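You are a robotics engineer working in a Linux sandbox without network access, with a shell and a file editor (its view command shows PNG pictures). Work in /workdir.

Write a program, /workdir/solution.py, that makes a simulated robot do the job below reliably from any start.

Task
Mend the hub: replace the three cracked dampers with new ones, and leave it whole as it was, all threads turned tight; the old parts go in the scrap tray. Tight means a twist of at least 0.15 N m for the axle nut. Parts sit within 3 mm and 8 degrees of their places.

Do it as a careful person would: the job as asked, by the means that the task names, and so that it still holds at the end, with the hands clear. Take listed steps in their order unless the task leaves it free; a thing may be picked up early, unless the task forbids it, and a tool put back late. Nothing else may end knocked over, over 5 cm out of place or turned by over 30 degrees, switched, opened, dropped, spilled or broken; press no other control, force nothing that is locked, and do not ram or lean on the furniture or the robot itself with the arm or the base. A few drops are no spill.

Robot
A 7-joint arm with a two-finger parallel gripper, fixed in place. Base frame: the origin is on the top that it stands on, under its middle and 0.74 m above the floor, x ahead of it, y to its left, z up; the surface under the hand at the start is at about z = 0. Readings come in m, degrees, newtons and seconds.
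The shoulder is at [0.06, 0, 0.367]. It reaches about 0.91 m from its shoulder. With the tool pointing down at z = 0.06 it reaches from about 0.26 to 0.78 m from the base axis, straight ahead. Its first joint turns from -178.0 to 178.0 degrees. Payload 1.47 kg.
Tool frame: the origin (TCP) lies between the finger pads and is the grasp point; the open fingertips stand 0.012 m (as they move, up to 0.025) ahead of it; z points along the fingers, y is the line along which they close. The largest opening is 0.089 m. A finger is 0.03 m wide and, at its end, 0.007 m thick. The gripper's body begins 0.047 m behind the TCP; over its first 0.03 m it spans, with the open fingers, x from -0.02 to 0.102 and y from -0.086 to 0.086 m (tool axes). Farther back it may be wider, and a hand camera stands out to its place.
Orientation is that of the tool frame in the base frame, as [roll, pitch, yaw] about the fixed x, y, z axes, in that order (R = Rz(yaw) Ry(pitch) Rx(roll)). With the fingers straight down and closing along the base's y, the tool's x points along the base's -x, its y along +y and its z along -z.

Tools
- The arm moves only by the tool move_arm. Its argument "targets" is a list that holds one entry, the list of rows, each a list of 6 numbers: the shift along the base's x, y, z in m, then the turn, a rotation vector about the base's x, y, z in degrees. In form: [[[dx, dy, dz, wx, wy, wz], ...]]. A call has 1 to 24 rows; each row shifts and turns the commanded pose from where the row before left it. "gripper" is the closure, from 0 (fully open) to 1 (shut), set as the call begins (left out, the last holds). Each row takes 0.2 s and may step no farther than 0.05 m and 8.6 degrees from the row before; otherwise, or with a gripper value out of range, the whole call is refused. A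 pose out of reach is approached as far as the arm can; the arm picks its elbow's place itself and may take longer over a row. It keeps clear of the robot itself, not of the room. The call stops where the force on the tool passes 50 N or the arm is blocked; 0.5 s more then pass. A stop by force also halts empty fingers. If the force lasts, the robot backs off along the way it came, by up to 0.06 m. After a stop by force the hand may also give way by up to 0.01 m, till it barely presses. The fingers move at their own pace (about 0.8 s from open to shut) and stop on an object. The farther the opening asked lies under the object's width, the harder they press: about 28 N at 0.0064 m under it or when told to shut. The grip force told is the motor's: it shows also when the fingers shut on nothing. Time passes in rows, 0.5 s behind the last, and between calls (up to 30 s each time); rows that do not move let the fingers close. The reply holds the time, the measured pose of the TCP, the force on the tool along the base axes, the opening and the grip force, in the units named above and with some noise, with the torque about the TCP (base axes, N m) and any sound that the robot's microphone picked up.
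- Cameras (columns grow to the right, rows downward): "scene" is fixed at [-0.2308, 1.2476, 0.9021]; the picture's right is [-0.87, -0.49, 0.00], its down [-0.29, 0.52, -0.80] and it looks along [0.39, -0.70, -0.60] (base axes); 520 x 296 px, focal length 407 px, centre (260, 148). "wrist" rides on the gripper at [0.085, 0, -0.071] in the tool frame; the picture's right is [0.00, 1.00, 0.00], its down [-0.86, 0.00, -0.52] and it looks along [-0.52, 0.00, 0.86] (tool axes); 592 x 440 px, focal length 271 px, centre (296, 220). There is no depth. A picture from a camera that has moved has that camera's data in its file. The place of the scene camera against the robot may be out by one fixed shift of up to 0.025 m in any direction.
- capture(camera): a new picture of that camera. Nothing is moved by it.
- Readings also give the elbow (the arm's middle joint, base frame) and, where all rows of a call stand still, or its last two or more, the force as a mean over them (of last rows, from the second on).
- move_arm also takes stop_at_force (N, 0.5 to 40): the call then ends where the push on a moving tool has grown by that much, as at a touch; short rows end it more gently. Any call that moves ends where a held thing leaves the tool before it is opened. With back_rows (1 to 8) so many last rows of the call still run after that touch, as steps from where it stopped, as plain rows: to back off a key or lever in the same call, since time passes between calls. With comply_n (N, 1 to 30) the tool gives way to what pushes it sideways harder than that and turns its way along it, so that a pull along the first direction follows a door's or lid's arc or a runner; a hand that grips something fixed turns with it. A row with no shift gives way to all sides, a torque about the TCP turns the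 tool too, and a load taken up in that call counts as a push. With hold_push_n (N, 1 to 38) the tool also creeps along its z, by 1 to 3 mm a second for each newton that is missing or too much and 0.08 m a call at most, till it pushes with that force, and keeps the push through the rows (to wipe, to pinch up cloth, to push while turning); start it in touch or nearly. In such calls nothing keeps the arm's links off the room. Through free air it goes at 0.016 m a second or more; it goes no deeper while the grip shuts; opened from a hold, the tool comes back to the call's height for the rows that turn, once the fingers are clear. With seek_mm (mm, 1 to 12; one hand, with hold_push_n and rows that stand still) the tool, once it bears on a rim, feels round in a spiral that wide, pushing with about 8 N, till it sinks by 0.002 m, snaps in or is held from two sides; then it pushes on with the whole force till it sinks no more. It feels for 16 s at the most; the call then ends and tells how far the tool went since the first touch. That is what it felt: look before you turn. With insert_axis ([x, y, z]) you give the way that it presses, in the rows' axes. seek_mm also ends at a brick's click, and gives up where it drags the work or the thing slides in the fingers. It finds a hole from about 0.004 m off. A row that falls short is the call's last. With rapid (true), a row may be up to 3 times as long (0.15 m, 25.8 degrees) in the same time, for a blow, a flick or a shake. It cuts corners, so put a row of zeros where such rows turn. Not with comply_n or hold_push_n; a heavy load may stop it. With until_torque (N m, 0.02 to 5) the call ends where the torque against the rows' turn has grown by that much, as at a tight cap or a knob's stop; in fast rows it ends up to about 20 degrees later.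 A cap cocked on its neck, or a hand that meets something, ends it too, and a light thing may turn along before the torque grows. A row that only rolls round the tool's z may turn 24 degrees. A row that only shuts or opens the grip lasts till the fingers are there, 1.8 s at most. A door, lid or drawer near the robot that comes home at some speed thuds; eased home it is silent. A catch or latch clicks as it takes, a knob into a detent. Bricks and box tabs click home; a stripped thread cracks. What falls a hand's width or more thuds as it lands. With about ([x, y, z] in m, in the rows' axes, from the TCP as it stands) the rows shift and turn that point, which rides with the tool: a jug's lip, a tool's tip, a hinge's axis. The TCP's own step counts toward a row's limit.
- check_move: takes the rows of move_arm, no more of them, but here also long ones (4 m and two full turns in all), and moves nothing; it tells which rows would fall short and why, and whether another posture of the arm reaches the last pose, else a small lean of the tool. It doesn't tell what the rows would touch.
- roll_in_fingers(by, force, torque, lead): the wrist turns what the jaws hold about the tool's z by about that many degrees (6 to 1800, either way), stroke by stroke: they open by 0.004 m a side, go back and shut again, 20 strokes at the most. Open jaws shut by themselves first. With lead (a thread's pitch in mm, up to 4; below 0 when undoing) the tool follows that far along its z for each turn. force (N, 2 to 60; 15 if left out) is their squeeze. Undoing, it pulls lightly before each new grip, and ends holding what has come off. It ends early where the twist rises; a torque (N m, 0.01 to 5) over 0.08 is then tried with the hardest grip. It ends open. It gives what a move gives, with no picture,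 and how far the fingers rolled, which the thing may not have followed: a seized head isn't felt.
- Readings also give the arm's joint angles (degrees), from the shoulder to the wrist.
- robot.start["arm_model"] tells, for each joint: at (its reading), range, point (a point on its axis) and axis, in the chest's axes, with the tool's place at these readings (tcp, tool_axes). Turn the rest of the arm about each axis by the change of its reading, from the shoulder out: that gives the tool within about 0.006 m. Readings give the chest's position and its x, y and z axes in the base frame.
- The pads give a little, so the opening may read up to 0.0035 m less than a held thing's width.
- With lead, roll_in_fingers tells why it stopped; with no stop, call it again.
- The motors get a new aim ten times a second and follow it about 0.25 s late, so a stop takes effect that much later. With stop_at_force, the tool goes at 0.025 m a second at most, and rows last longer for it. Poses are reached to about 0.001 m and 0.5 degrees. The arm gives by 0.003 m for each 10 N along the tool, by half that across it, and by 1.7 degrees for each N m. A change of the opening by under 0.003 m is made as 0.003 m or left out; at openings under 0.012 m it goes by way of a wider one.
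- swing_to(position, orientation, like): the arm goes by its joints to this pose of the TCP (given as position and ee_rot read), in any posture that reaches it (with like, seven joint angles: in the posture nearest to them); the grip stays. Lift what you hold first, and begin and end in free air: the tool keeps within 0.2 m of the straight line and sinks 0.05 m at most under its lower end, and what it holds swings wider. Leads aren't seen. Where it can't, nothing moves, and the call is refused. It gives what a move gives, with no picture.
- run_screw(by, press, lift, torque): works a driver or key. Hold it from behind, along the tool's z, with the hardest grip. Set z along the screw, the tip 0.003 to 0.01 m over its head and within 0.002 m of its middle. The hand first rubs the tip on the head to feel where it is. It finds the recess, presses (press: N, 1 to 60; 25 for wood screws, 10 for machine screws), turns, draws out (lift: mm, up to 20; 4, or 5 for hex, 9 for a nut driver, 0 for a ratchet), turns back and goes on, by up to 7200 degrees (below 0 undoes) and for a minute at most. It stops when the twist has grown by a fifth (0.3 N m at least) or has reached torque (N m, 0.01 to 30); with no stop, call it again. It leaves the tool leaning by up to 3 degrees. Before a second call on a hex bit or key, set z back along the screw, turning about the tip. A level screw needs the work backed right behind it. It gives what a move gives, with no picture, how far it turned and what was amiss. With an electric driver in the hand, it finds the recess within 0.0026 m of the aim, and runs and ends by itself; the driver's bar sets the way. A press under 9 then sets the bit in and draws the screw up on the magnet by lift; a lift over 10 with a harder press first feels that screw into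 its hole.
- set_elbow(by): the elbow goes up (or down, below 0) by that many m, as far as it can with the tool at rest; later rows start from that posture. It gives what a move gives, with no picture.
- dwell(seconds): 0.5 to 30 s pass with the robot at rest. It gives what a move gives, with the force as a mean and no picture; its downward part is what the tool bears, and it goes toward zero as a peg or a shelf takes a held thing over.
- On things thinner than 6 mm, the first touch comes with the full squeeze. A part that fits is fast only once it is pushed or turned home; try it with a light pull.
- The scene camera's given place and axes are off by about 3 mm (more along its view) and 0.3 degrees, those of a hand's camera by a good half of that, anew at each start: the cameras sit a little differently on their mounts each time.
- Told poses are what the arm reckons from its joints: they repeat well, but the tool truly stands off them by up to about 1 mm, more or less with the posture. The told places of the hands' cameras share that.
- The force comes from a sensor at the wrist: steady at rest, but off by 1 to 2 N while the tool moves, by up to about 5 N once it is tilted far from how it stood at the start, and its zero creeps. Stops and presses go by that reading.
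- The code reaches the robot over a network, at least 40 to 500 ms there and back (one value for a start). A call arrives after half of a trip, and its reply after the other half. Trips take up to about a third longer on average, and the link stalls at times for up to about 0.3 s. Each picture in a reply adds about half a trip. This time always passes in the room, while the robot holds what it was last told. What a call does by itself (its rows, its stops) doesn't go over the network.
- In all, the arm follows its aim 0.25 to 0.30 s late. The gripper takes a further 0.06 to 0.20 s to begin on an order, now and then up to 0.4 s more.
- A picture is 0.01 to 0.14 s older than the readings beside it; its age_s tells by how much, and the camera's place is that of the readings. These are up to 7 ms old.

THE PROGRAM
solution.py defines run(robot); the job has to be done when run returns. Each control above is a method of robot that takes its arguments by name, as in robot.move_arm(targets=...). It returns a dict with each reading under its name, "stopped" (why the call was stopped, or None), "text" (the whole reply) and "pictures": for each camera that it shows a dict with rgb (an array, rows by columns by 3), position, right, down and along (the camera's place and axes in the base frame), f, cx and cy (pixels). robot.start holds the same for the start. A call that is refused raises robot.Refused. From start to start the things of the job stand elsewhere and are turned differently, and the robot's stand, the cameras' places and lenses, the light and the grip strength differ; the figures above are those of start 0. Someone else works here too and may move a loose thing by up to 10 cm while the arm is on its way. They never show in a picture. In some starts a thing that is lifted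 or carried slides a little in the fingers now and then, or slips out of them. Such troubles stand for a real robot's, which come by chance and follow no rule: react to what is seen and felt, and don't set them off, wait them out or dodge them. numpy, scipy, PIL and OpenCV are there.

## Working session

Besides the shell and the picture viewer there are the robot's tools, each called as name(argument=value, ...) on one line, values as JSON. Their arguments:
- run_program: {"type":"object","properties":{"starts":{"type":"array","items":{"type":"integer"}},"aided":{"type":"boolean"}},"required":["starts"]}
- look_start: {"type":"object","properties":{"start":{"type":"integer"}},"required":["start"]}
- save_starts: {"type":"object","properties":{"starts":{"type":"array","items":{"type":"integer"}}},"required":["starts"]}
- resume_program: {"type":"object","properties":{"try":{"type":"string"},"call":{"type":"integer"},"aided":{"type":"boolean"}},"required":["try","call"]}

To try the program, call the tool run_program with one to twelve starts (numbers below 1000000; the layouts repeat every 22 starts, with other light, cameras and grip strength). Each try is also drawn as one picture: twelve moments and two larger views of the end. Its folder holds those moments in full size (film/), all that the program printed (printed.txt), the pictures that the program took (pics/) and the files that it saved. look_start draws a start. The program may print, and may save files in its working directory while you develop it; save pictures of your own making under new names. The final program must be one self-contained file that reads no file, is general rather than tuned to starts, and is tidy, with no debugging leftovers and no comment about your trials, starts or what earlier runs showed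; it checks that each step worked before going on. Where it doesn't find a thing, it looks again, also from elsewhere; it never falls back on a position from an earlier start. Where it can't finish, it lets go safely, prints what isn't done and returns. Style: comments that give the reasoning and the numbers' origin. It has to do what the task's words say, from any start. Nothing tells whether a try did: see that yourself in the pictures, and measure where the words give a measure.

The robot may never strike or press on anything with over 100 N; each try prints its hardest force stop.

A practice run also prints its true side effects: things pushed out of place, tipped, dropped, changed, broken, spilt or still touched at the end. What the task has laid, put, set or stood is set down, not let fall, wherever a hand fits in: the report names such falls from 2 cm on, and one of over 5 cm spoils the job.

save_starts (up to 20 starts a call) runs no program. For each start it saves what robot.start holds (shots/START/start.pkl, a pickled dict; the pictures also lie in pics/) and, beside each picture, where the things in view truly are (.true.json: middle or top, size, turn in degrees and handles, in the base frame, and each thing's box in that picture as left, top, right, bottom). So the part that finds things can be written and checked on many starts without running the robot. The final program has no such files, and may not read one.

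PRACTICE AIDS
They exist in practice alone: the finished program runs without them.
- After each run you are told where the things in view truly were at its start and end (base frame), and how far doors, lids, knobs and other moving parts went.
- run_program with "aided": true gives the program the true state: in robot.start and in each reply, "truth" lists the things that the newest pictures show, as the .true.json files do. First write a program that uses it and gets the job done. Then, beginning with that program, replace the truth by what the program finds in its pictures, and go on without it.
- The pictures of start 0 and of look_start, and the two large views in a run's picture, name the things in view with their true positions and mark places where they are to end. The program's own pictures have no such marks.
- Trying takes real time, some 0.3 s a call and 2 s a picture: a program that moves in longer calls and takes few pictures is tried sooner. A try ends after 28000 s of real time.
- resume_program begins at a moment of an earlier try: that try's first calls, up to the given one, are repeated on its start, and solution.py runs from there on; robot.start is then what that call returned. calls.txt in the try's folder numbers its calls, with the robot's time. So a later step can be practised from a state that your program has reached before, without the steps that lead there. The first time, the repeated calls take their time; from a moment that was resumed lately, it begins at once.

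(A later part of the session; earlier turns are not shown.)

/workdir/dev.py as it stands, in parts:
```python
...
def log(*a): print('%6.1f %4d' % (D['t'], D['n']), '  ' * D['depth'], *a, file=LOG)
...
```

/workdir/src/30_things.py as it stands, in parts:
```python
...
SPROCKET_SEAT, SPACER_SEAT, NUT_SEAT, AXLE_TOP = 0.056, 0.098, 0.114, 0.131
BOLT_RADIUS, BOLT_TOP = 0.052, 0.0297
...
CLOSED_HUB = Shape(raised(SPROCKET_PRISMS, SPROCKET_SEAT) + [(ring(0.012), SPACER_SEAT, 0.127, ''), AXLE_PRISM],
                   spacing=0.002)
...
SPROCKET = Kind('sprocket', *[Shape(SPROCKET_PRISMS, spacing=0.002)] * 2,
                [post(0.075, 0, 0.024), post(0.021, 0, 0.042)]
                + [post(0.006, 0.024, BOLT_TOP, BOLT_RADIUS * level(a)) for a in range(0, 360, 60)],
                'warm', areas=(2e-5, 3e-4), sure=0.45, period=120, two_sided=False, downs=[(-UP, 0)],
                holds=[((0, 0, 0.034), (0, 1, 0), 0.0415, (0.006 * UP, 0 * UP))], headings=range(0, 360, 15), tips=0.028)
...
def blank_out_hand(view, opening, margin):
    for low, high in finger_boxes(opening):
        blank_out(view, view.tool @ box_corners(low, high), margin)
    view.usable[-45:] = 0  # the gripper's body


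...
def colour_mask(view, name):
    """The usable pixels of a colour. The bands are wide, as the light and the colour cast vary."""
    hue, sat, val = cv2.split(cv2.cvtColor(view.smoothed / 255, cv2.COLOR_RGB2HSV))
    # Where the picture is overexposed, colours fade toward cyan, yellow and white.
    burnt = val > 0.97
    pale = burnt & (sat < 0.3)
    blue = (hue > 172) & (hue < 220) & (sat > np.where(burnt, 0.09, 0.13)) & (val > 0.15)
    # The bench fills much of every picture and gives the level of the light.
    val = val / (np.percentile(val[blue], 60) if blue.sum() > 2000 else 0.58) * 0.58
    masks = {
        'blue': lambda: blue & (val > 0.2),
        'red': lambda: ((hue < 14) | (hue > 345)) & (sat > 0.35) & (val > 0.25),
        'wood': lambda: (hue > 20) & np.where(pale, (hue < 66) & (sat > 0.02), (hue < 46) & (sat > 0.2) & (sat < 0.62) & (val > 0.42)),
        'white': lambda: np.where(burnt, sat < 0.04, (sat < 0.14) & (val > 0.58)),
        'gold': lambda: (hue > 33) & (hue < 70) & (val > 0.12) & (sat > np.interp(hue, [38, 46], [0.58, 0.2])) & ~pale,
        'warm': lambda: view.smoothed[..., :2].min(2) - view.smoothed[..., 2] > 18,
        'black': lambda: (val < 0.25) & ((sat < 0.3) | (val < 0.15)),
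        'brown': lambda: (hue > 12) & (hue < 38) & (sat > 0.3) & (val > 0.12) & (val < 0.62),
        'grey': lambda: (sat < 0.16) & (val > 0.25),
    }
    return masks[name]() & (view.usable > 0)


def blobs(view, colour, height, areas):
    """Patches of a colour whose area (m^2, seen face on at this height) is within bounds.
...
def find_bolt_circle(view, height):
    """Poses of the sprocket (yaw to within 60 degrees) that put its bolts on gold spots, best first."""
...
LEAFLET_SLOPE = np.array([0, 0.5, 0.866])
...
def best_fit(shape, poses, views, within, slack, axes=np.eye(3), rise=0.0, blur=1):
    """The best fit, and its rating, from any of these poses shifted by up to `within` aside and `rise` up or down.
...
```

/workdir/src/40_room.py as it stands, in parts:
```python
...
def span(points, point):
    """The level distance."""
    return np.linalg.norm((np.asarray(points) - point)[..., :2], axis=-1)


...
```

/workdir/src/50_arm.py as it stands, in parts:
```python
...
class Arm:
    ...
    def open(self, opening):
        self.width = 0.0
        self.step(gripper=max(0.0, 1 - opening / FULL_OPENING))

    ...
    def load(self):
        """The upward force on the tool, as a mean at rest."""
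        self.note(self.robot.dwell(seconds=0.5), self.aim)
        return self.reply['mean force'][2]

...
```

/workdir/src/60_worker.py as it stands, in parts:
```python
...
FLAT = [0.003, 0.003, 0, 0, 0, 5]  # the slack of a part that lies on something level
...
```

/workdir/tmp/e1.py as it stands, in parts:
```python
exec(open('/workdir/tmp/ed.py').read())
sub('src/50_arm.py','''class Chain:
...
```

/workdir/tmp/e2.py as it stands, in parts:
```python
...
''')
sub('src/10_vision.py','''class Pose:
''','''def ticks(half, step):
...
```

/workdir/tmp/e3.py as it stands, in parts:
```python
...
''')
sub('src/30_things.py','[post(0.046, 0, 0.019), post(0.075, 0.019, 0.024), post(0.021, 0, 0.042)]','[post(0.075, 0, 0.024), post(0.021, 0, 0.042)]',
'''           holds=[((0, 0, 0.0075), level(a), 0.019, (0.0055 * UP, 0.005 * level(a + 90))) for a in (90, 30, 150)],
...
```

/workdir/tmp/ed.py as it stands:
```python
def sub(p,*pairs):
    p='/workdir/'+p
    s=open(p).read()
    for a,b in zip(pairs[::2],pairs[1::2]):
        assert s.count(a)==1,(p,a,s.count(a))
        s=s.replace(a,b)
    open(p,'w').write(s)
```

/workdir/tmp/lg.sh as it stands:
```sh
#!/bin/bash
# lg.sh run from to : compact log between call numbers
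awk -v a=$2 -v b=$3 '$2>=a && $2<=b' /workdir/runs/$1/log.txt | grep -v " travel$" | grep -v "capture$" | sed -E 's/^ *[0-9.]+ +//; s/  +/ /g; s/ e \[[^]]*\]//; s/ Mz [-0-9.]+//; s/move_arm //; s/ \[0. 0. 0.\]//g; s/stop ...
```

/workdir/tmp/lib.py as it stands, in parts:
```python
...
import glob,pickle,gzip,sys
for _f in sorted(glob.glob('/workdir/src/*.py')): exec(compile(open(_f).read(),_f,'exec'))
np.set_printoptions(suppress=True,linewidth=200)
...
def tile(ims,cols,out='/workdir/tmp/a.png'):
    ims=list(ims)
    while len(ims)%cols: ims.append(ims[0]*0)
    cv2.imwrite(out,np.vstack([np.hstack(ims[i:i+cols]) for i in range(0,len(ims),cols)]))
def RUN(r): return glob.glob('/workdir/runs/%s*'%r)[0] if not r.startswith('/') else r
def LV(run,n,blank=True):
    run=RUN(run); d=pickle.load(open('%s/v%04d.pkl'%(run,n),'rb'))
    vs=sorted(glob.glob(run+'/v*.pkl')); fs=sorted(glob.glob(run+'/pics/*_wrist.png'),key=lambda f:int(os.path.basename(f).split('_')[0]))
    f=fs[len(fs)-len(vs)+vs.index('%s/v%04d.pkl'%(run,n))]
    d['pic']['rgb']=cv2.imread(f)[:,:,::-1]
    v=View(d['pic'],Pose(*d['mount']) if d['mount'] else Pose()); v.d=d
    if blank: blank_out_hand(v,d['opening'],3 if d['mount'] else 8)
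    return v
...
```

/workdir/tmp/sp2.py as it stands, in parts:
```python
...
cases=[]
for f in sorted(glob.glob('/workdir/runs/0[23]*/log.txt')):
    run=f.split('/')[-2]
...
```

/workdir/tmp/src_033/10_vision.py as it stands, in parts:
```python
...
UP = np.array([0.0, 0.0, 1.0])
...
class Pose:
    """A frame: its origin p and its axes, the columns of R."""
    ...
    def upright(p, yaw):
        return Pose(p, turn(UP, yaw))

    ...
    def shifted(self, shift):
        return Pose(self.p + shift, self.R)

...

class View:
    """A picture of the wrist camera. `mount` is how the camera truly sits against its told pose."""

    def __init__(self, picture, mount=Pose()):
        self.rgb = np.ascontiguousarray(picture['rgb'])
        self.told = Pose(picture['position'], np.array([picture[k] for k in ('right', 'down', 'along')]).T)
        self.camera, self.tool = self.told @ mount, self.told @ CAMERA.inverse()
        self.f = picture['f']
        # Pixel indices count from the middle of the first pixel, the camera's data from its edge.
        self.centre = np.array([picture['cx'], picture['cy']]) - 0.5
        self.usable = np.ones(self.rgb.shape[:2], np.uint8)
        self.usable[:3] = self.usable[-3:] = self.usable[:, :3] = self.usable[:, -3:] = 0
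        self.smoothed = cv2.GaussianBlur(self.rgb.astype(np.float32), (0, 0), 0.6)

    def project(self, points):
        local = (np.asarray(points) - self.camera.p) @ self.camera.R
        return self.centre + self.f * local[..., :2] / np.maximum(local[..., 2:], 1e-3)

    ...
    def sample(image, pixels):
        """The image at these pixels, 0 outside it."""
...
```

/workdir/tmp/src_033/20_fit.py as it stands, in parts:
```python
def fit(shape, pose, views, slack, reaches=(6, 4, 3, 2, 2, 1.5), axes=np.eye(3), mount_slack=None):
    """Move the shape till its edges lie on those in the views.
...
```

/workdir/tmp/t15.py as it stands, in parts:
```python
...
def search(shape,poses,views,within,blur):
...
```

```bash
cd /workdir; tmp/lg.sh 046_start1001 0 200 150 | head -40; echo; tmp/lg.sh 046_start66 0 200 150 | head -30
```

```text
0 #### STEP 0 find the things
0 survey
1 . swing_to dq=1 q=[94, -33, 1, 133, 2, 45, -2] -> [ 16.4 437.9 500. ] F[-0.4, 0.2, 0.4] w 0.0888 ff 0.0 
3 . swing_to dq=2 q=[102, -33, 2, 133, 2, 45, -1] -> [-54.5 424.8 499.7] F[-0.7, 0.5, 0.2] w 0.0888 ff 0.1 
5 . swing_to dq=1 q=[64, -33, 1, 133, 1, 45, -1] -> [241.2 400.5 500.1] F[-0.5, 0.9, 0.2] w 0.0888 ff 0.1 
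7 . swing_to dq=2 q=[103, -33, 2, 133, 2, 45, -2] -> [-53.8 425.4 500.3] F[-0.5, -0.1, 0.3] w 0.0888 ff 0.1 
9 . swing_to dq=0 q=[36, -33, 0, 133, 0, 45, 0] -> [416.8 257.4 500.3] F[0.6, 0.8, -0.4] w 0.0888 ff 0.1 
11 . swing_to dq=2 q=[103, -33, 2, 133, 2, 45, -1] -> [-53.1 425.2 499.9] F[0.0, -0.1, 0.0] w 0.0888 ff 0.1 
13 . swing_to dq=0 q=[6, -33, 0, 133, 0, 45, 0] -> [498. 43.1 499.8] F[0.8, 0.4, -0.2] w 0.0888 ff 0.0 
15 . swing_to dq=2 q=[102, -33, 2, 132, 2, 45, -1] -> [-53.9 424.6 500.4] F[-0.5, 0.2, 0.1] w 0.0888 ff 0.1 
17 . swing_to dq=1 q=[80, -33, 1, 133, 1, 45, -1] -> [131.1 434. 500. ] F[-0.6, 0.4, 0.1] w 0.0888 ff 0.1 
18 MISHAP the hub is not to be found
18 recover
18 survey
19 . swing_to dq=0 q=[80, -33, 1, 133, 1, 45, -1] -> [131. 434. 500.] F[0.0, 0.7, 0.0] w 0.0888 ff 0.0 
21 . swing_to dq=2 q=[102, -33, 2, 133, 2, 45, -1] -> [-53. 425.1 499.8] F[-0.5, 0.2, 0.1] w 0.0888 ff 0.0 
23 . swing_to dq=0 q=[50, -33, 1, 133, 1, 45, -1] -> [338.1 340.4 499.9] F[0.1, 0.4, -0.2] w 0.0888 ff 0.0 
25 . swing_to dq=0 q=[22, -33, 0, 133, 1, 45, 0] -> [466.5 168. 500.2] F[0.4, 0.7, -0.3] w 0.0888 ff 0.0 
27 . swing_to dq=1 q=[56, -33, 1, 133, 1, 45, -1] -> [297.5 370.2 499.7] F[-0.1, 0.5, 0.2] w 0.0888 ff 0.1 
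29 . swing_to dq=1 q=[91, -33, 1, 133, 2, 45, -1] -> [ 41.5 439. 500.2] F[-0.6, 0.2, 0.1] w 0.0888 ff 0.0 
30 find_tray (211.1 147.5 0.0 | y87.0 t0.0) score 0.81
30 find_board (240.6 565.0 0.0 | y6.9 t0.0) score 1.48
30 find_leaflet (-149.9 666.5 0.0 | y90.0 t0.0) score 0.66
30 MISHAP the tray, the board or the leaflet is not to be found
30 recover
30 survey
31 . swing_to dq=0 q=[21, -33, 0, 133, 0, 45, 0] -> [472.2 154.9 500.2] F[0.5, 0.7, -0.3] w 0.0888 ff 0.1 
33 . swing_to dq=1 q=[54, -33, 1, 133, 1, 45, -1] -> [310.1 361.6 499.9] F[0.1, 0.7, -0.1] w 0.0888 ff 0.0 
35 . swing_to dq=0 q=[91, -33, -1, 133, -1, 45, 1] -> [ 57.1 439.5 499.7] F[-0.1, 0.5, 0.1] w 0.0888 ff 0.1 
36 find_tray (209.6 147.5 0.0 | y87.3 t0.0) score 0.82
36 find_board (242.1 565.0 0.0 | y7.0 t0.0) score 1.47
36 find_leaflet (-148.4 665.0 0.0 | y90.0 t0.0) score 0.66
36 MISHAP the tray, the board or the leaflet is not to be found
36 Traceback (most recent call last):

0 #### STEP 0 find the things
0 survey
1 . d=2x [-79.6 -8. 0. ] -> [387.4 32.3 400.5] F[-0.2, 0.1, 0.0] w 0.0889 ff 0.0 
2 . swing_to dq=0 q=[6, -33, 0, 133, 0, 45, 0] -> [497.8 43.5 500.3] F[-0.1, -0.1, -0.1] w 0.0889 ff 0.2 
4 . swing_to dq=0 q=[36, -33, 0, 133, 0, 45, 0] -> [417.9 256.3 500.5] F[-0.4, 0.0, 0.1] w 0.0889 ff 0.0 
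6 . swing_to dq=0 q=[-24, -33, -1, 133, 0, 45, 0] -> [ 461.5 -182. 499.7] F[0.1, 0.2, -0.3] w 0.0889 ff 0.0 
8 . swing_to dq=1 q=[64, -33, 2, 133, 1, 45, -1] -> [240.6 400.2 500.3] F[0.2, -0.1, -0.1] w 0.0889 ff 0.0 
10 . swing_to dq=1 q=[-53, -33, -1, 133, -1, 45, 1] -> [ 317.8 -356.6 500.1] F[-0.3, 0.0, 0.0] w 0.0889 ff 0.0 
12 . swing_to dq=2 q=[93, -33, 2, 133, 1, 45, -1] -> [ 16.2 437.9 500.3] F[0.3, 0.3, 0.3] w 0.0889 ff 0.1 
14 . swing_to dq=0 q=[-84, -33, 0, 133, 0, 45, 0] -> [ 104.3 -437.5 500. ] F[-0.5, 0.4, 0.3] w 0.0889 ff 0.0 
16 . swing_to dq=0 q=[21, -33, 0, 133, 0, 45, 0] -> [471.5 154.9 500.1] F[-0.1, -0.1, 0.0] w 0.0889 ff 0.1 
18 . swing_to dq=0 q=[-9, -33, 0, 133, 0, 45, 0] -> [494.2 -70. 500.2] F[-0.7, 0.2, -0.3] w 0.0889 ff 0.0 
19 MISHAP the hub is not to be found
19 recover
19 survey
20 . swing_to dq=0 q=[-9, -33, 0, 133, 0, 45, 0] -> [494. -70.2 500.1] F[-0.1, -0.1, -0.2] w 0.0889 ff 0.0 
22 . swing_to dq=0 q=[20, -33, 0, 133, 0, 45, 0] -> [471.2 157.1 499.9] F[-0.3, 0.0, -0.2] w 0.0889 ff 0.0 
24 . swing_to dq=0 q=[-38, -33, -1, 133, -1, 45, 0] -> [ 401.2 -278.6 499.8] F[-0.2, 0.3, -0.3] w 0.0889 ff 0.0 
26 . swing_to dq=1 q=[50, -33, 1, 133, 1, 45, 0] -> [337.5 341.3 499.9] F[0.0, 0.0, -0.3] w 0.0889 ff 0.1 
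28 . swing_to dq=0 q=[-69, -33, 0, 133, 0, 45, 0] -> [ 215.9 -410.9 500.1] F[0.1, 0.2, -0.4] w 0.0889 ff 0.0 
30 . swing_to dq=1 q=[80, -33, 1, 133, 1, 45, -1] -> [129.7 434.2 500. ] F[0.0, -0.2, -0.2] w 0.0889 ff 0.1 
32 . swing_to dq=2 q=[-96, -33, -2, 133, -2, 45, 1] -> [ -10.9 -434. 499.6] F[0.0, 0.0, 0.3] w 0.0889 ff 0.0 
34 . swing_to dq=0 q=[6, -33, 0, 133, 0, 45, 0] -> [497.8 45.6 500.3] F[-0.1, -0.1, -0.1] w 0.0889 ff 0.0 
36 . swing_to dq=0 q=[-24, -33, 0, 133, -1, 45, 1] -> [ 461.3 -180. 499.4] F[-0.4, 0.2, 0.0] w 0.0889 ff 0.0 
37 MISHAP the hub is not to be found
37 recover
37 survey
38 . swing_to dq=0 q=[-24, -33, 0, 133, -1, 45, 1] -> [ 461.3 -180.1 499.4] F[-0.5, 0.4, 0.1] w 0.0889 ff 0.1 
40 . swing_to dq=0 q=[6, -33, 0, 133, 0, 45, 0] -> [497.3 46.4 499.8] F[-1.0, 0.4, -0.5] w 0.0889 ff 0.0 
42 . swing_to dq=1 q=[-53, -33, -1, 133, -1, 45, 0] -> [ 317.3 -356.4 500.3] F[-0.2, -0.1, -0.1] w 0.0889 ff 0.0 
```

```bash
cd /workdir; cat > tmp/t1.py <<'E'
exec(open('/workdir/tmp/lib.py').read())
ims=[]
for run,ns in (('046_start1001',(6,26,28,30)),('046_start66',(3,7,17,19))):
    for n in ns:
        v=LV(run,n); ims.append(v.rgb[:,:,::-1])
        print(run,n,[(round(fit(CLOSED_HUB,p.shifted(-SPROCKET_SEAT*UP),[v],FLAT)[1],2),p.p.round(2)) for p in find_bolt_circle(v,SPROCKET_SEAT)[:1]], len(blobs(v,'warm',SPROCKET_SEAT+BOLT_TOP,SPROCKET.areas)))
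tile([cv2.resize(i,None,fx=0.8,fy=0.8,interpolation=cv2.INTER_AREA) for i in ims],4)
E
python3 tmp/t1.py
```

```text
046_start1001 6 [] 50
046_start1001 26 [(0.0, array([0.81, 0.31, 0.06]))] 126
046_start1001 28 [(0.61, array([0.26, 0.34, 0.06]))] 33
046_start1001 30 [] 8
046_start66 3 [] 27
046_start66 7 [] 9
046_start66 17 [] 24
046_start66 19 [] 8
```

View /workdir/tmp/a.png

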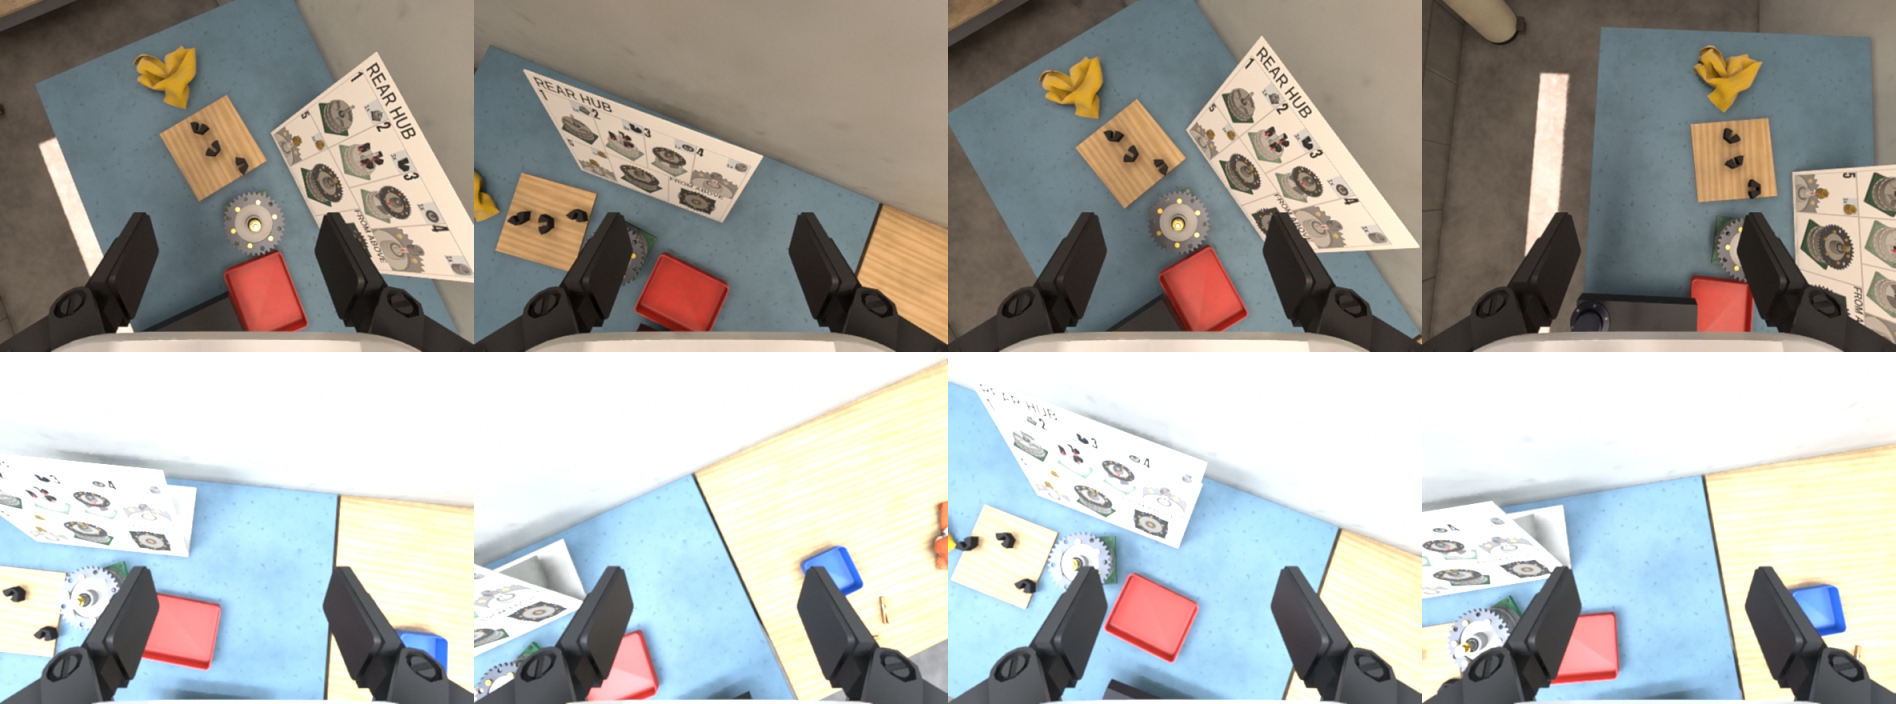

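```bash
cd /workdir; cat tmp/light.py; cat > tmp/t2.py <<'E'
exec(open('/workdir/tmp/lib.py').read())
import json
rows=[]
for d in sorted(glob.glob('/workdir/shots/*')):
    st=pickle.load(open(d+'/start.pkl','rb')); v=View(st['pictures']['wrist']); im=v.rgb.astype(float)
    body=np.median(im[-12:-3,200:400].reshape(-1,3),0)
    w=v.usable.copy(); blank_out_hand(v,0.089,3)
    m=np.zeros_like(w); 
    fing=np.median(np.vstack([im[385:400,90:130].reshape(-1,3),im[385:400,460:500].reshape(-1,3)]),0)
    hue,sat,val=cv2.split(cv2.cvtColor(v.smoothed/255,cv2.COLOR_RGB2HSV))
    b=(hue>165)&(hue<225)&(sat>0.08)&(v.usable>0)
    if b.sum()<3000: continue
    bench=np.median(im[b],0)
    rows.append((int(os.path.basename(d)),*body,*fing,*bench))
A=np.array(rows); np.save('tmp/wb.npy',A); print(len(A))
def hs(c): 
    h=cv2.cvtColor((c/c.max(1,keepdims=True)).astype('f4')[None],cv2.COLOR_RGB2HSV)[0]; return 'hue %s sat %s'%(np.percentile(h[:,0],[0,5,50,95,100]).round(),np.percentile(h[:,1],[0,5,50,95,100]).round(2))
body,fing,bench=A[:,1:4],A[:,4:7],A[:,7:10]
print('raw',hs(bench)); print('body',hs(bench/body)); print('fing',hs(bench/fing))
for n,c in (('body',body),('fing',fing),('bench',bench)):
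    print(n,'G',np.percentile(c[:,1],[0,5,50,95,100]),'R/G',np.percentile(c[:,0]/c[:,1],[0,5,50,95,100]).round(2),'B/G',np.percentile(c[:,2]/c[:,1],[0,5,50,95,100]).round(2))
for s in (1001,66,1024,1020,0,33,1050,59): print(A[A[:,0]==s].astype(int))
E
python3 tmp/t2.py
```

```text
import glob,cv2,numpy as np,os,re,sys
rows={}
def stat(f):
    im=cv2.imread(f)[:,:,::-1]; s=cv2.GaussianBlur(im.astype('f4'),(0,0),1)
    h,sa,v=cv2.split(cv2.cvtColor(s/255,cv2.COLOR_RGB2HSV)); m=(h>170)&(h<225)&(sa>0.13)&(v>0.15)
    if m.sum()<4000: return None
    noise=np.median(np.abs(im-cv2.GaussianBlur(im.astype('f4'),(0,0),1.0))[m])
    return np.median(s[m],0),np.percentile(v[m],95),np.median(h[m]),np.median(sa[m]),noise,f
for d in glob.glob('/workdir/shots/*'): 
    r=stat(d+'/pics/000_wrist.png')
    if r: rows[int(d.split('/')[-1])]=r
for d in sorted(glob.glob('/workdir/runs/*')):
    fs=sorted(glob.glob(d+'/pics/*_wrist.png'),key=lambda f:int(os.path.basename(f).split('_')[0]))
    if len(fs)>3:
        r=stat(fs[3])
        if r: rows[int(d.split('start')[-1])]=r
o=sorted(rows,key=lambda k:rows[k][0][1])
print(len(o))
if __name__=='__main__':
  for k in o[:6]+o[6:-9:8]+o[-9:]: r=rows[k]; print(k,r[0].round(),'v95 %.2f hue %.0f sat %.2f noise %.1f'%r[1:5])
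  for i,n in ((2,'hue'),(3,'sat'),(4,'noise')):
    s=sorted(rows,key=lambda k:rows[k][i]); print(n,[(k,round(float(rows[k][i]),2)) for k in s[:4]+s[-4:]])
126
raw hue [189. 193. 200. 206. 208.] sat [0.17 0.22 0.29 0.36 0.41]
body hue [187. 199. 204. 209. 212.] sat [0.19 0.25 0.32 0.37 0.4 ]
fing hue [185. 198. 206. 211. 214.] sat [0.18 0.27 0.33 0.39 0.42]
body G [ 61.    82.75 119.5  175.25 254.  ] R/G [0.88 0.94 1.   1.08 1.12] B/G [0.87 0.9  0.97 1.04 1.14]
fing G [ 8. 13. 23. 33. 39.] R/G [0.88 0.92 1.   1.1  1.18] B/G [0.83 0.86 0.95 1.04 1.15]
bench G [ 98.   105.25 127.   152.75 166.  ] R/G [0.72 0.75 0.79 0.83 0.87] B/G [1.03 1.05 1.11 1.17 1.22]
[[1001  132  118  109   26   22   19  117  135  141]]
[]
[[1024  254  254  254   23   23   24  128  164  191]]
[[1020  152  141  138   35   35   33  130  165  183]]
[[  0 114 115 115  28  27  25 105 132 144]]
[]
[[1050  119  111  102   21   18   15   98  115  118]]
[]
```

```bash
cd /workdir; cat > tmp/t1.py <<'E'
exec(open('/workdir/tmp/lib.py').read())
ims=[]
import glob
for run in ('046_start66','037_start66'):
  ns=sorted(int(os.path.basename(f)[1:5]) for f in glob.glob(RUN(run)+'/v*.pkl'))
  print(run,ns[:30])
  for n in ns[:24]:
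    v=LV(run,n); 
    t=[t for t in (v.d['truth'] or []) if t['name']=='rear sprocket']
    if not t: continue
    c=np.array(t[0]['centre']); px=v.project(c).astype(int)
    if not (40<px[0]<550 and 40<px[1]<400) or v.usable[px[1]-25:px[1]+25,px[0]-25:px[0]+25].mean()<0.9: continue
    crop=cv2.copyMakeBorder(v.rgb[:,:,::-1].copy(),70,70,70,70,0)[px[1]:px[1]+140,px[0]:px[0]+140]
    ims.append(cv2.resize(crop,None,fx=3,fy=3,interpolation=cv2.INTER_CUBIC))
    print(run,n,[(round(fit(CLOSED_HUB,p.shifted(-SPROCKET_SEAT*UP),[v],FLAT)[1],2),p.p.round(2)) for p in find_bolt_circle(v,SPROCKET_SEAT)[:1]], round(best_fit(CLOSED_HUB,[Pose.upright([c[0],c[1],0],y) for y in range(0,60,10)],[v],0.02,FLAT,blur=2)[1],2))
tile(ims[:8],4)
E
python3 tmp/t1.py; cat runs/037_start66/printed.txt | tail -3 | cut -c1-400
```

```text
046_start66 [3, 5, 7, 9, 11, 13, 15, 17, 19, 21, 23, 25, 27, 29, 31, 33, 35, 37, 39, 41, 43, 45, 47, 49, 51, 53, 55]
046_start66 5 [] 0.41
046_start66 9 [] 0.39
046_start66 27 [] 0.44
046_start66 45 [] 0.28
046_start66 49 [] 0.4
037_start66 [3, 5, 7, 9, 11, 13, 15, 17, 19, 21, 23]
037_start66 5 [(0.42, array([0.36, 0.38, 0.06]))] 0.42
037_start66 9 [] 0.36
037_start66 15 [] 0.39
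037_start66 21 [] 0.33
RuntimeError: lost for good

18s #11 survey: the tray, the board or the leaflet is not to be found
```

View /workdir/tmp/a.png

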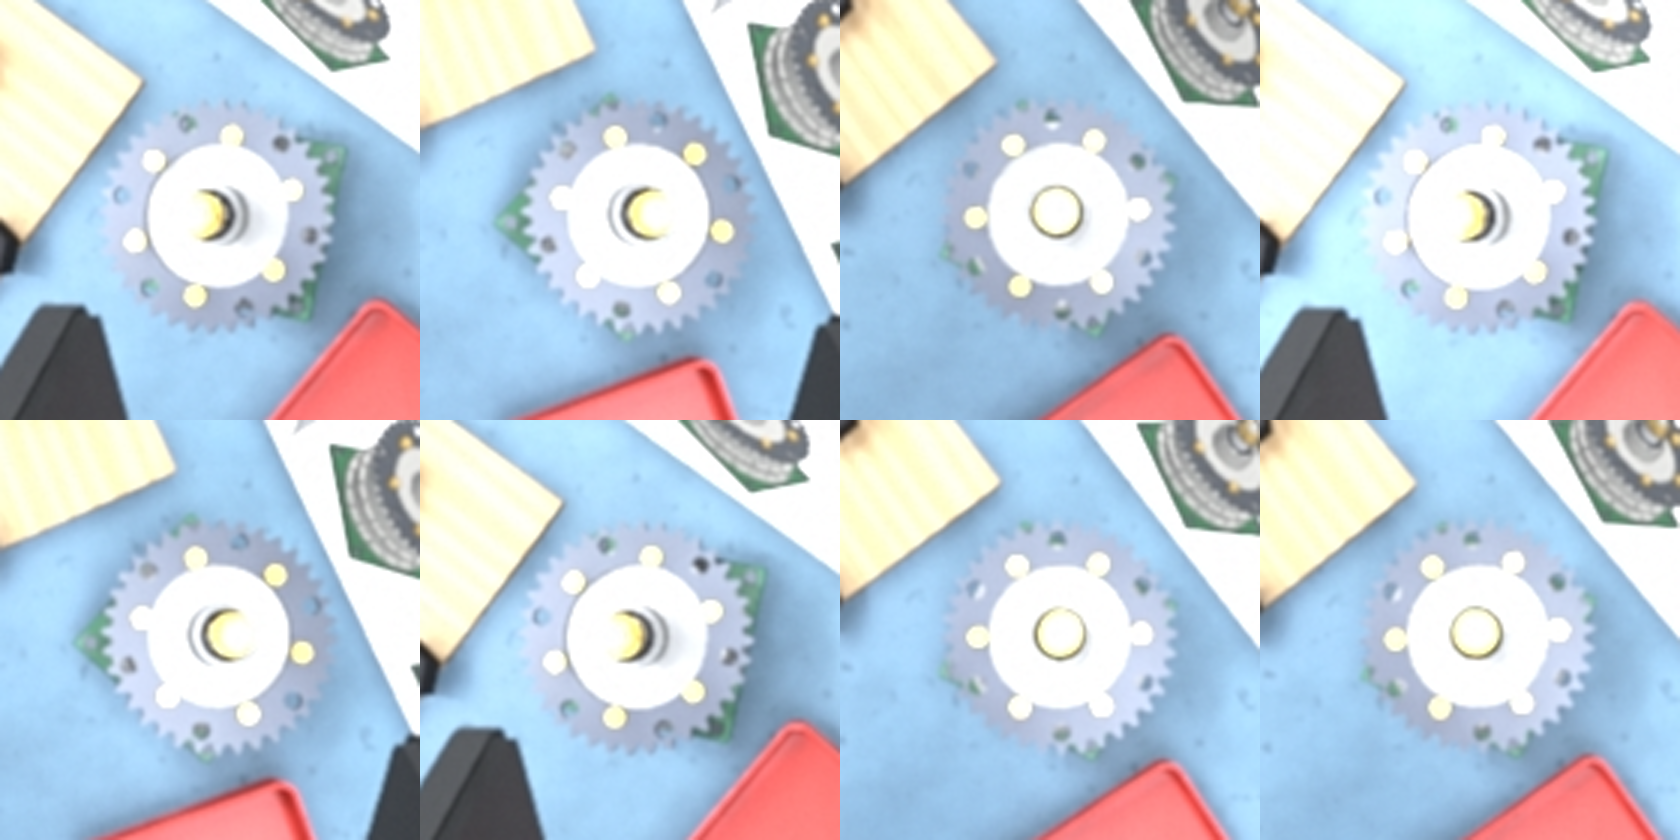

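```bash
cd /workdir; cp -r src tmp/src_046; cat > tmp/surv.py <<'E'
import sys
SRC=sys.argv[1]
exec(open('/workdir/tmp/lib.py').read().replace('/workdir/src/',SRC+'/'))
from multiprocessing import Pool
import re
def one(run):
    try:
        L=open(run+'/log.txt').read()
        if 'STEP 0' not in L: return None
        m=re.search(r'(\d+) +#### STEP 1 ',L); last=int(m.group(1)) if m else 60
        ns=[n for n in sorted(int(os.path.basename(f)[1:5]) for f in glob.glob(run+'/v*.pkl')) if n<=last][:16]
        vs=[LV(run,n) for n in ns]
        m=re.search(r'= \(([-\d.]+) ([-\d.]+) 0.0 \| [^)]*\) mount',L)
        hub=np.array([float(m.group(1)),float(m.group(2)),0])/1000 if m else {66:np.array([0.36,0.38,0]),1001:np.array([0.26,0.34,0])}[int(run.split('start')[-1])]
        T,F=[],[];miss=0
        for v in vs:
            px=v.project(hub+0.08*UP).astype(int); vis=40<px[0]<550 and 40<px[1]<400 and v.usable[px[1]-35:px[1]+35,px[0]-35:px[0]+35].mean()>0.98
            ok=False
            for p in find_bolt_circle(v,SPROCKET_SEAT)[:1]:
                q,r,_=fit(CLOSED_HUB,p.shifted(-SPROCKET_SEAT*UP),[v],FLAT); ok=span(q.p,hub)<0.02; (T if ok else F).append(r)
            miss+=vis and not ok
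        o=vs[-4:] if int(run.split('start')[-1])!=66 else vs[:9]
        return os.path.basename(run),T,F,miss,[f(o,hub,0.45)[1] for f in (find_tray,find_board,find_leaflet)]
    except Exception as e: return None
runs={}
for r in sorted(glob.glob('/workdir/runs/0[2-9]*')):
    if os.path.exists(r+'/log.txt') and 'STEP 0' in open(r+'/log.txt').read(300): runs[r.split('start')[-1]]=r
with Pool(os.cpu_count()) as p: R=[r for r in p.map(one,list(runs.values())) if r]
pickle.dump(R,open('/workdir/tmp/surv_%s.pk'%os.path.basename(SRC),'wb'))
T=np.concatenate([r[1] for r in R]);F=np.concatenate([r[2] for r in R]+[[0]])
print(len(R),'true',len(T),np.sort(T)[:12].round(2),'false',len(F),np.sort(F)[-6:].round(2),'miss',[(r[0],r[3]) for r in R if r[3]])
for k,n in enumerate(('tray','board','leaflet')): print(n,[(r[0][4:],round(float(r[4][k]),2)) for r in sorted(R,key=lambda r:r[4][k])[:6]],np.median([r[4][k] for r in R]).round(2))
E
nproc; time python3 tmp/surv.py /workdir/tmp/src_046
```

```text
2
54 true 149 [0.54 0.55 0.56 0.59 0.6  0.6  0.61 0.61 0.61 0.61 0.62 0.62] false 19 [0.11 0.13 0.16 0.21 0.25 0.29] miss [('024_start6', np.int64(1)), ('037_start56', np.int64(1)), ('046_start66', np.int64(3)), ('046_start1001', np.int64(1)), ('046_start1024', np.int64(3)), ('046_start1050', np.int64(3))]
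tray [('start1001', 0.8), ('start55', 1.21), ('start11', 1.23), ('start33', 1.32), ('start1050', 1.39), ('start13', 1.47)] 1.66
board [('start1081', 1.36), ('start1039', 1.48), ('start1001', 1.48), ('start59', 1.51), ('start40', 1.54), ('start66', 1.54)] 1.7
leaflet [('start1001', 0.68), ('start1050', 1.05), ('start59', 1.11), ('start53', 1.22), ('start9', 1.24), ('start40', 1.33)] 1.76
real	0m39.793s
user	1m9.987s
sys	0m3.640s
```

```bash
cd /workdir; cat > tmp/e.py <<'E'
exec(open('/workdir/tmp/ed.py').read())
sub('src/10_vision.py','''class View:
''','''# The bench in plain light. It fills much of every picture, so it tells the light's level and cast.
BENCH_COLOUR = np.array([104, 132, 148])


def hsv(image):
    return cv2.split(cv2.cvtColor(image / 255, cv2.COLOR_RGB2HSV))


def balanced(image):
    """The picture with its colour cast taken out, and how bright its light is against plain light."""
    hue, sat, val = hsv(image)
    blue = (hue > 172) & (hue < 220) & (sat > 0.1) & (val > 0.15)
    if blue.sum() < 2000:
        return image, 1.0
    # In cold light white things are bluish too, but paler than the bench.
    gains = np.percentile(image[blue & (sat > 0.7 * np.percentile(sat[blue], 85))], 60, axis=0) / BENCH_COLOUR
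    # What is burnt out stays white.
    return np.minimum(image * (gains.min() / gains).astype(np.float32), 255 * gains.min() / gains.max()), gains.min()


class View:
''')
E
python3 - <<'E'
exec(open('/workdir/tmp/lib.py').read())
# how does the leaflet / plate colour look after balancing on the bench?
A=np.load('/workdir/tmp/wb.npy'); print(np.median(A[:,7:10],0))
import re
out=[]
runs={}
for r in sorted(glob.glob('/workdir/runs/0[2-9]*')):
    if os.path.exists(r+'/log.txt') and 'STEP 0' in open(r+'/log.txt').read(300): runs[r.split('start')[-1]]=r
for s,run in runs.items():
    L=open(run+'/log.txt').read(); m=re.search(r'(\d+) +find_leaflet \(([-\d.]+) ([-\d.]+) 0.0 \| y([-\d.]+)',L)
    if not m: continue
    P=Pose.upright([float(m.group(2))/1e3,float(m.group(3))/1e3,0],float(m.group(4)))
    if s=='1001': P=Pose.upright([0.39,0.38,0],-90)
    for n in (int(m.group(1))-2,):
        v=LV(run,n); hue,sat,val=cv2.split(cv2.cvtColor(v.smoothed/255,cv2.COLOR_RGB2HSV))
        blue=(hue>172)&(hue<220)&(sat>0.1)&(val>0.15); b=np.percentile(v.smoothed[blue&(sat>0.7*np.percentile(sat[blue],85))],60,axis=0)
        pts=np.array([np.array([x,0,0])+u*LEAFLET_SLOPE for x in np.linspace(-.2,.2,21) for u in np.linspace(0.01,0.29,15)])
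        px=v.project(P@pts); ok=v.sample(v.usable,px)>0; c=v.sample(v.smoothed,px)[ok]
        if len(c)<30: continue
        c=c[c.sum(1)>np.percentile(c.sum(1),60)]; c=np.median(c,0); out.append((int(s),*b,*c))
O=np.array(out); b,c=O[:,1:4],O[:,4:7]; ok=c.max(1)<250; print(len(O),ok.sum(),np.median(b,0))
for n,x in (('raw',c),('bal',c/b*np.median(b,0))):
    x=x[ok]; print(n,'R/G',np.percentile(x[:,0]/x[:,1],[0,5,25,50,75,95,100]).round(2),'B/G',np.percentile(x[:,2]/x[:,1],[0,5,25,50,75,95,100]).round(2),'G',np.percentile(x[:,1],[0,5,50,100]).round())
for s in (1001,1050,59,53,9,40): print(O[O[:,0]==s].round())
E
```

```text
[100. 127. 141.]
53 47 [104.16679382 131.34829712 145.10548401]
raw R/G [0.93 0.96 0.98 1.02 1.04 1.08 1.11] B/G [0.88 0.9  0.93 0.95 0.97 1.02 1.05] G [174. 186. 211. 235.]
bal R/G [1.01 1.01 1.02 1.02 1.02 1.03 1.04] B/G [0.93 0.94 0.95 0.95 0.95 0.96 0.97] G [199. 204. 215. 234.]
[[1001.  109.  126.  133.  240.  217.  195.]]
[[1050.  109.  128.  132.  229.  211.  187.]]
[[ 59. 111. 131. 137. 234. 215. 192.]]
[[ 53.  81. 105. 122. 185. 185. 184.]]
[[  9.  92. 114. 121. 213. 203. 185.]]
[[ 40.  99. 117. 126. 202. 187. 172.]]
```

```bash
cd /workdir; cat > tmp/e.py <<'E'
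exec(open('/workdir/tmp/ed.py').read())
sub('src/10_vision.py','''class View:
''','''BENCH_COLOUR = np.array([105, 132, 147], np.float32)  # in plain light


def hsv(image):
    return cv2.split(cv2.cvtColor(image / 255, cv2.COLOR_RGB2HSV))


def in_plain_light(image):
    """The bench fills much of every picture, so it tells how strong the light is and what cast it has."""
    hue, sat, val = hsv(image)
    blue = (hue > 172) & (hue < 220) & (sat > 0.1) & (sat < 0.5) & (val > 0.15)
    if blue.sum() < 2000:
        return image
    # In cold light white things are bluish too, but paler than the bench.
    gains = BENCH_COLOUR / np.percentile(image[blue & (sat > 0.7 * np.percentile(sat[blue], 85))], 60, axis=0)
    # What is burnt out has lost its cast.
    return image * np.where(val[..., None] > 0.97, gains.mean(), gains).astype(np.float32)


class View:
''')
sub('src/10_vision.py','''(0, 0), 0.6)

    def project''','''(0, 0), 0.6)
        self.plain = in_plain_light(self.smoothed)

    def project''')
sub('src/30_things.py','''    """The usable pixels of a colour. The bands are wide, as the light and the colour cast vary."""
    hue, sat, val = cv2.split(cv2.cvtColor(view.smoothed / 255, cv2.COLOR_RGB2HSV))
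    # Where the picture is overexposed, colours fade toward cyan, yellow and white.
    burnt = val > 0.97
    pale = burnt & (sat < 0.3)
    blue = (hue > 172) & (hue < 220) & (sat > np.where(burnt, 0.09, 0.13)) & (val > 0.15)
    # The bench fills much of every picture and gives the level of the light.
    val = val / (np.percentile(val[blue], 60) if blue.sum() > 2000 else 0.58) * 0.58
    masks = {
        'blue': lambda: blue & (val > 0.2),
''','''    """The usable pixels of a colour. The bands are wide, for shade and shine."""
    hue, sat, val = hsv(view.plain)
    # Where the picture is overexposed, colours fade toward cyan, yellow and white: a bolt is then a white speck.
    burnt = view.smoothed.max(2) > 247
    pale = burnt & (sat < 0.3)
    specks = cv2.morphologyEx((view.smoothed[..., 0] > 240).astype(np.uint8), cv2.MORPH_TOPHAT,
                              cv2.getStructuringElement(cv2.MORPH_ELLIPSE, (15, 15))) > 0
    masks = {
        'blue': lambda: (hue > 172) & (hue < 220) & (sat > np.where(burnt, 0.09, 0.13)) & (val > 0.2),
''')
sub('src/30_things.py','''view.smoothed[..., :2].min(2) - view.smoothed[..., 2] > 18,''','''(view.plain[..., :2].min(2) - view.plain[..., 2] > 18) | specks,''')
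E
python3 tmp/e.py; time python3 tmp/surv.py /workdir/src
```

```text
54 true 167 [0.54 0.55 0.56 0.59 0.6  0.6  0.61 0.61 0.61 0.61 0.61 0.62] false 12 [0.2  0.21 0.21 0.23 0.26 0.26] miss [('046_start66', np.int64(3))]
tray [('start1001', 1.17), ('start11', 1.25), ('start55', 1.25), ('start33', 1.29), ('start13', 1.45), ('start53', 1.5)] 1.7
board [('start1081', 1.38), ('start66', 1.53), ('start63', 1.61), ('start5', 1.62), ('start61', 1.63), ('start3', 1.64)] 1.71
leaflet [('start53', 1.23), ('start9', 1.25), ('start55', 1.45), ('start1039', 1.54), ('start8', 1.65), ('start59', 1.66)] 1.78
real	0m48.970s
user	1m28.880s
sys	0m2.541s
```

```bash
cd /workdir; cat > tmp/t1.py <<'E'
exec(open('/workdir/tmp/lib.py').read())
ims=[];ms=[]
for run,n in (('046_start66',5),('046_start66',9),('046_start66',27),('046_start66',45)):
    v=LV(run,n); c=np.array([0.36,0.38,0.08]); px=v.project(c).astype(int)
    def cr(im): return cv2.resize(cv2.copyMakeBorder(im.copy(),60,60,60,60,0)[px[1]:px[1]+120,px[0]:px[0]+120],None,fx=3,fy=3,interpolation=cv2.INTER_NEAREST)
    ims.append(cr(np.clip(v.plain,0,255).astype('u1')[:,:,::-1])); ms.append(cr(np.dstack([colour_mask(v,'warm').astype('u1')*255]*3)))
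    print(v.smoothed[px[1],px[0]-45],v.plain[px[1],px[0]-45])
tile(ims+ms,4)
E
python3 tmp/t1.py
```

```text
[182.67027 227.80965 254.99742] [106.92783 133.35062 149.26524]
[145.43683 197.15364 192.02695] [ 90.01653 119.1482  111.10638]
[163.58133 207.63127 242.57918] [105.80732 131.10037 145.48557]
[201.3084  251.13477 254.98936] [112.26777 140.05547 142.20512]
```

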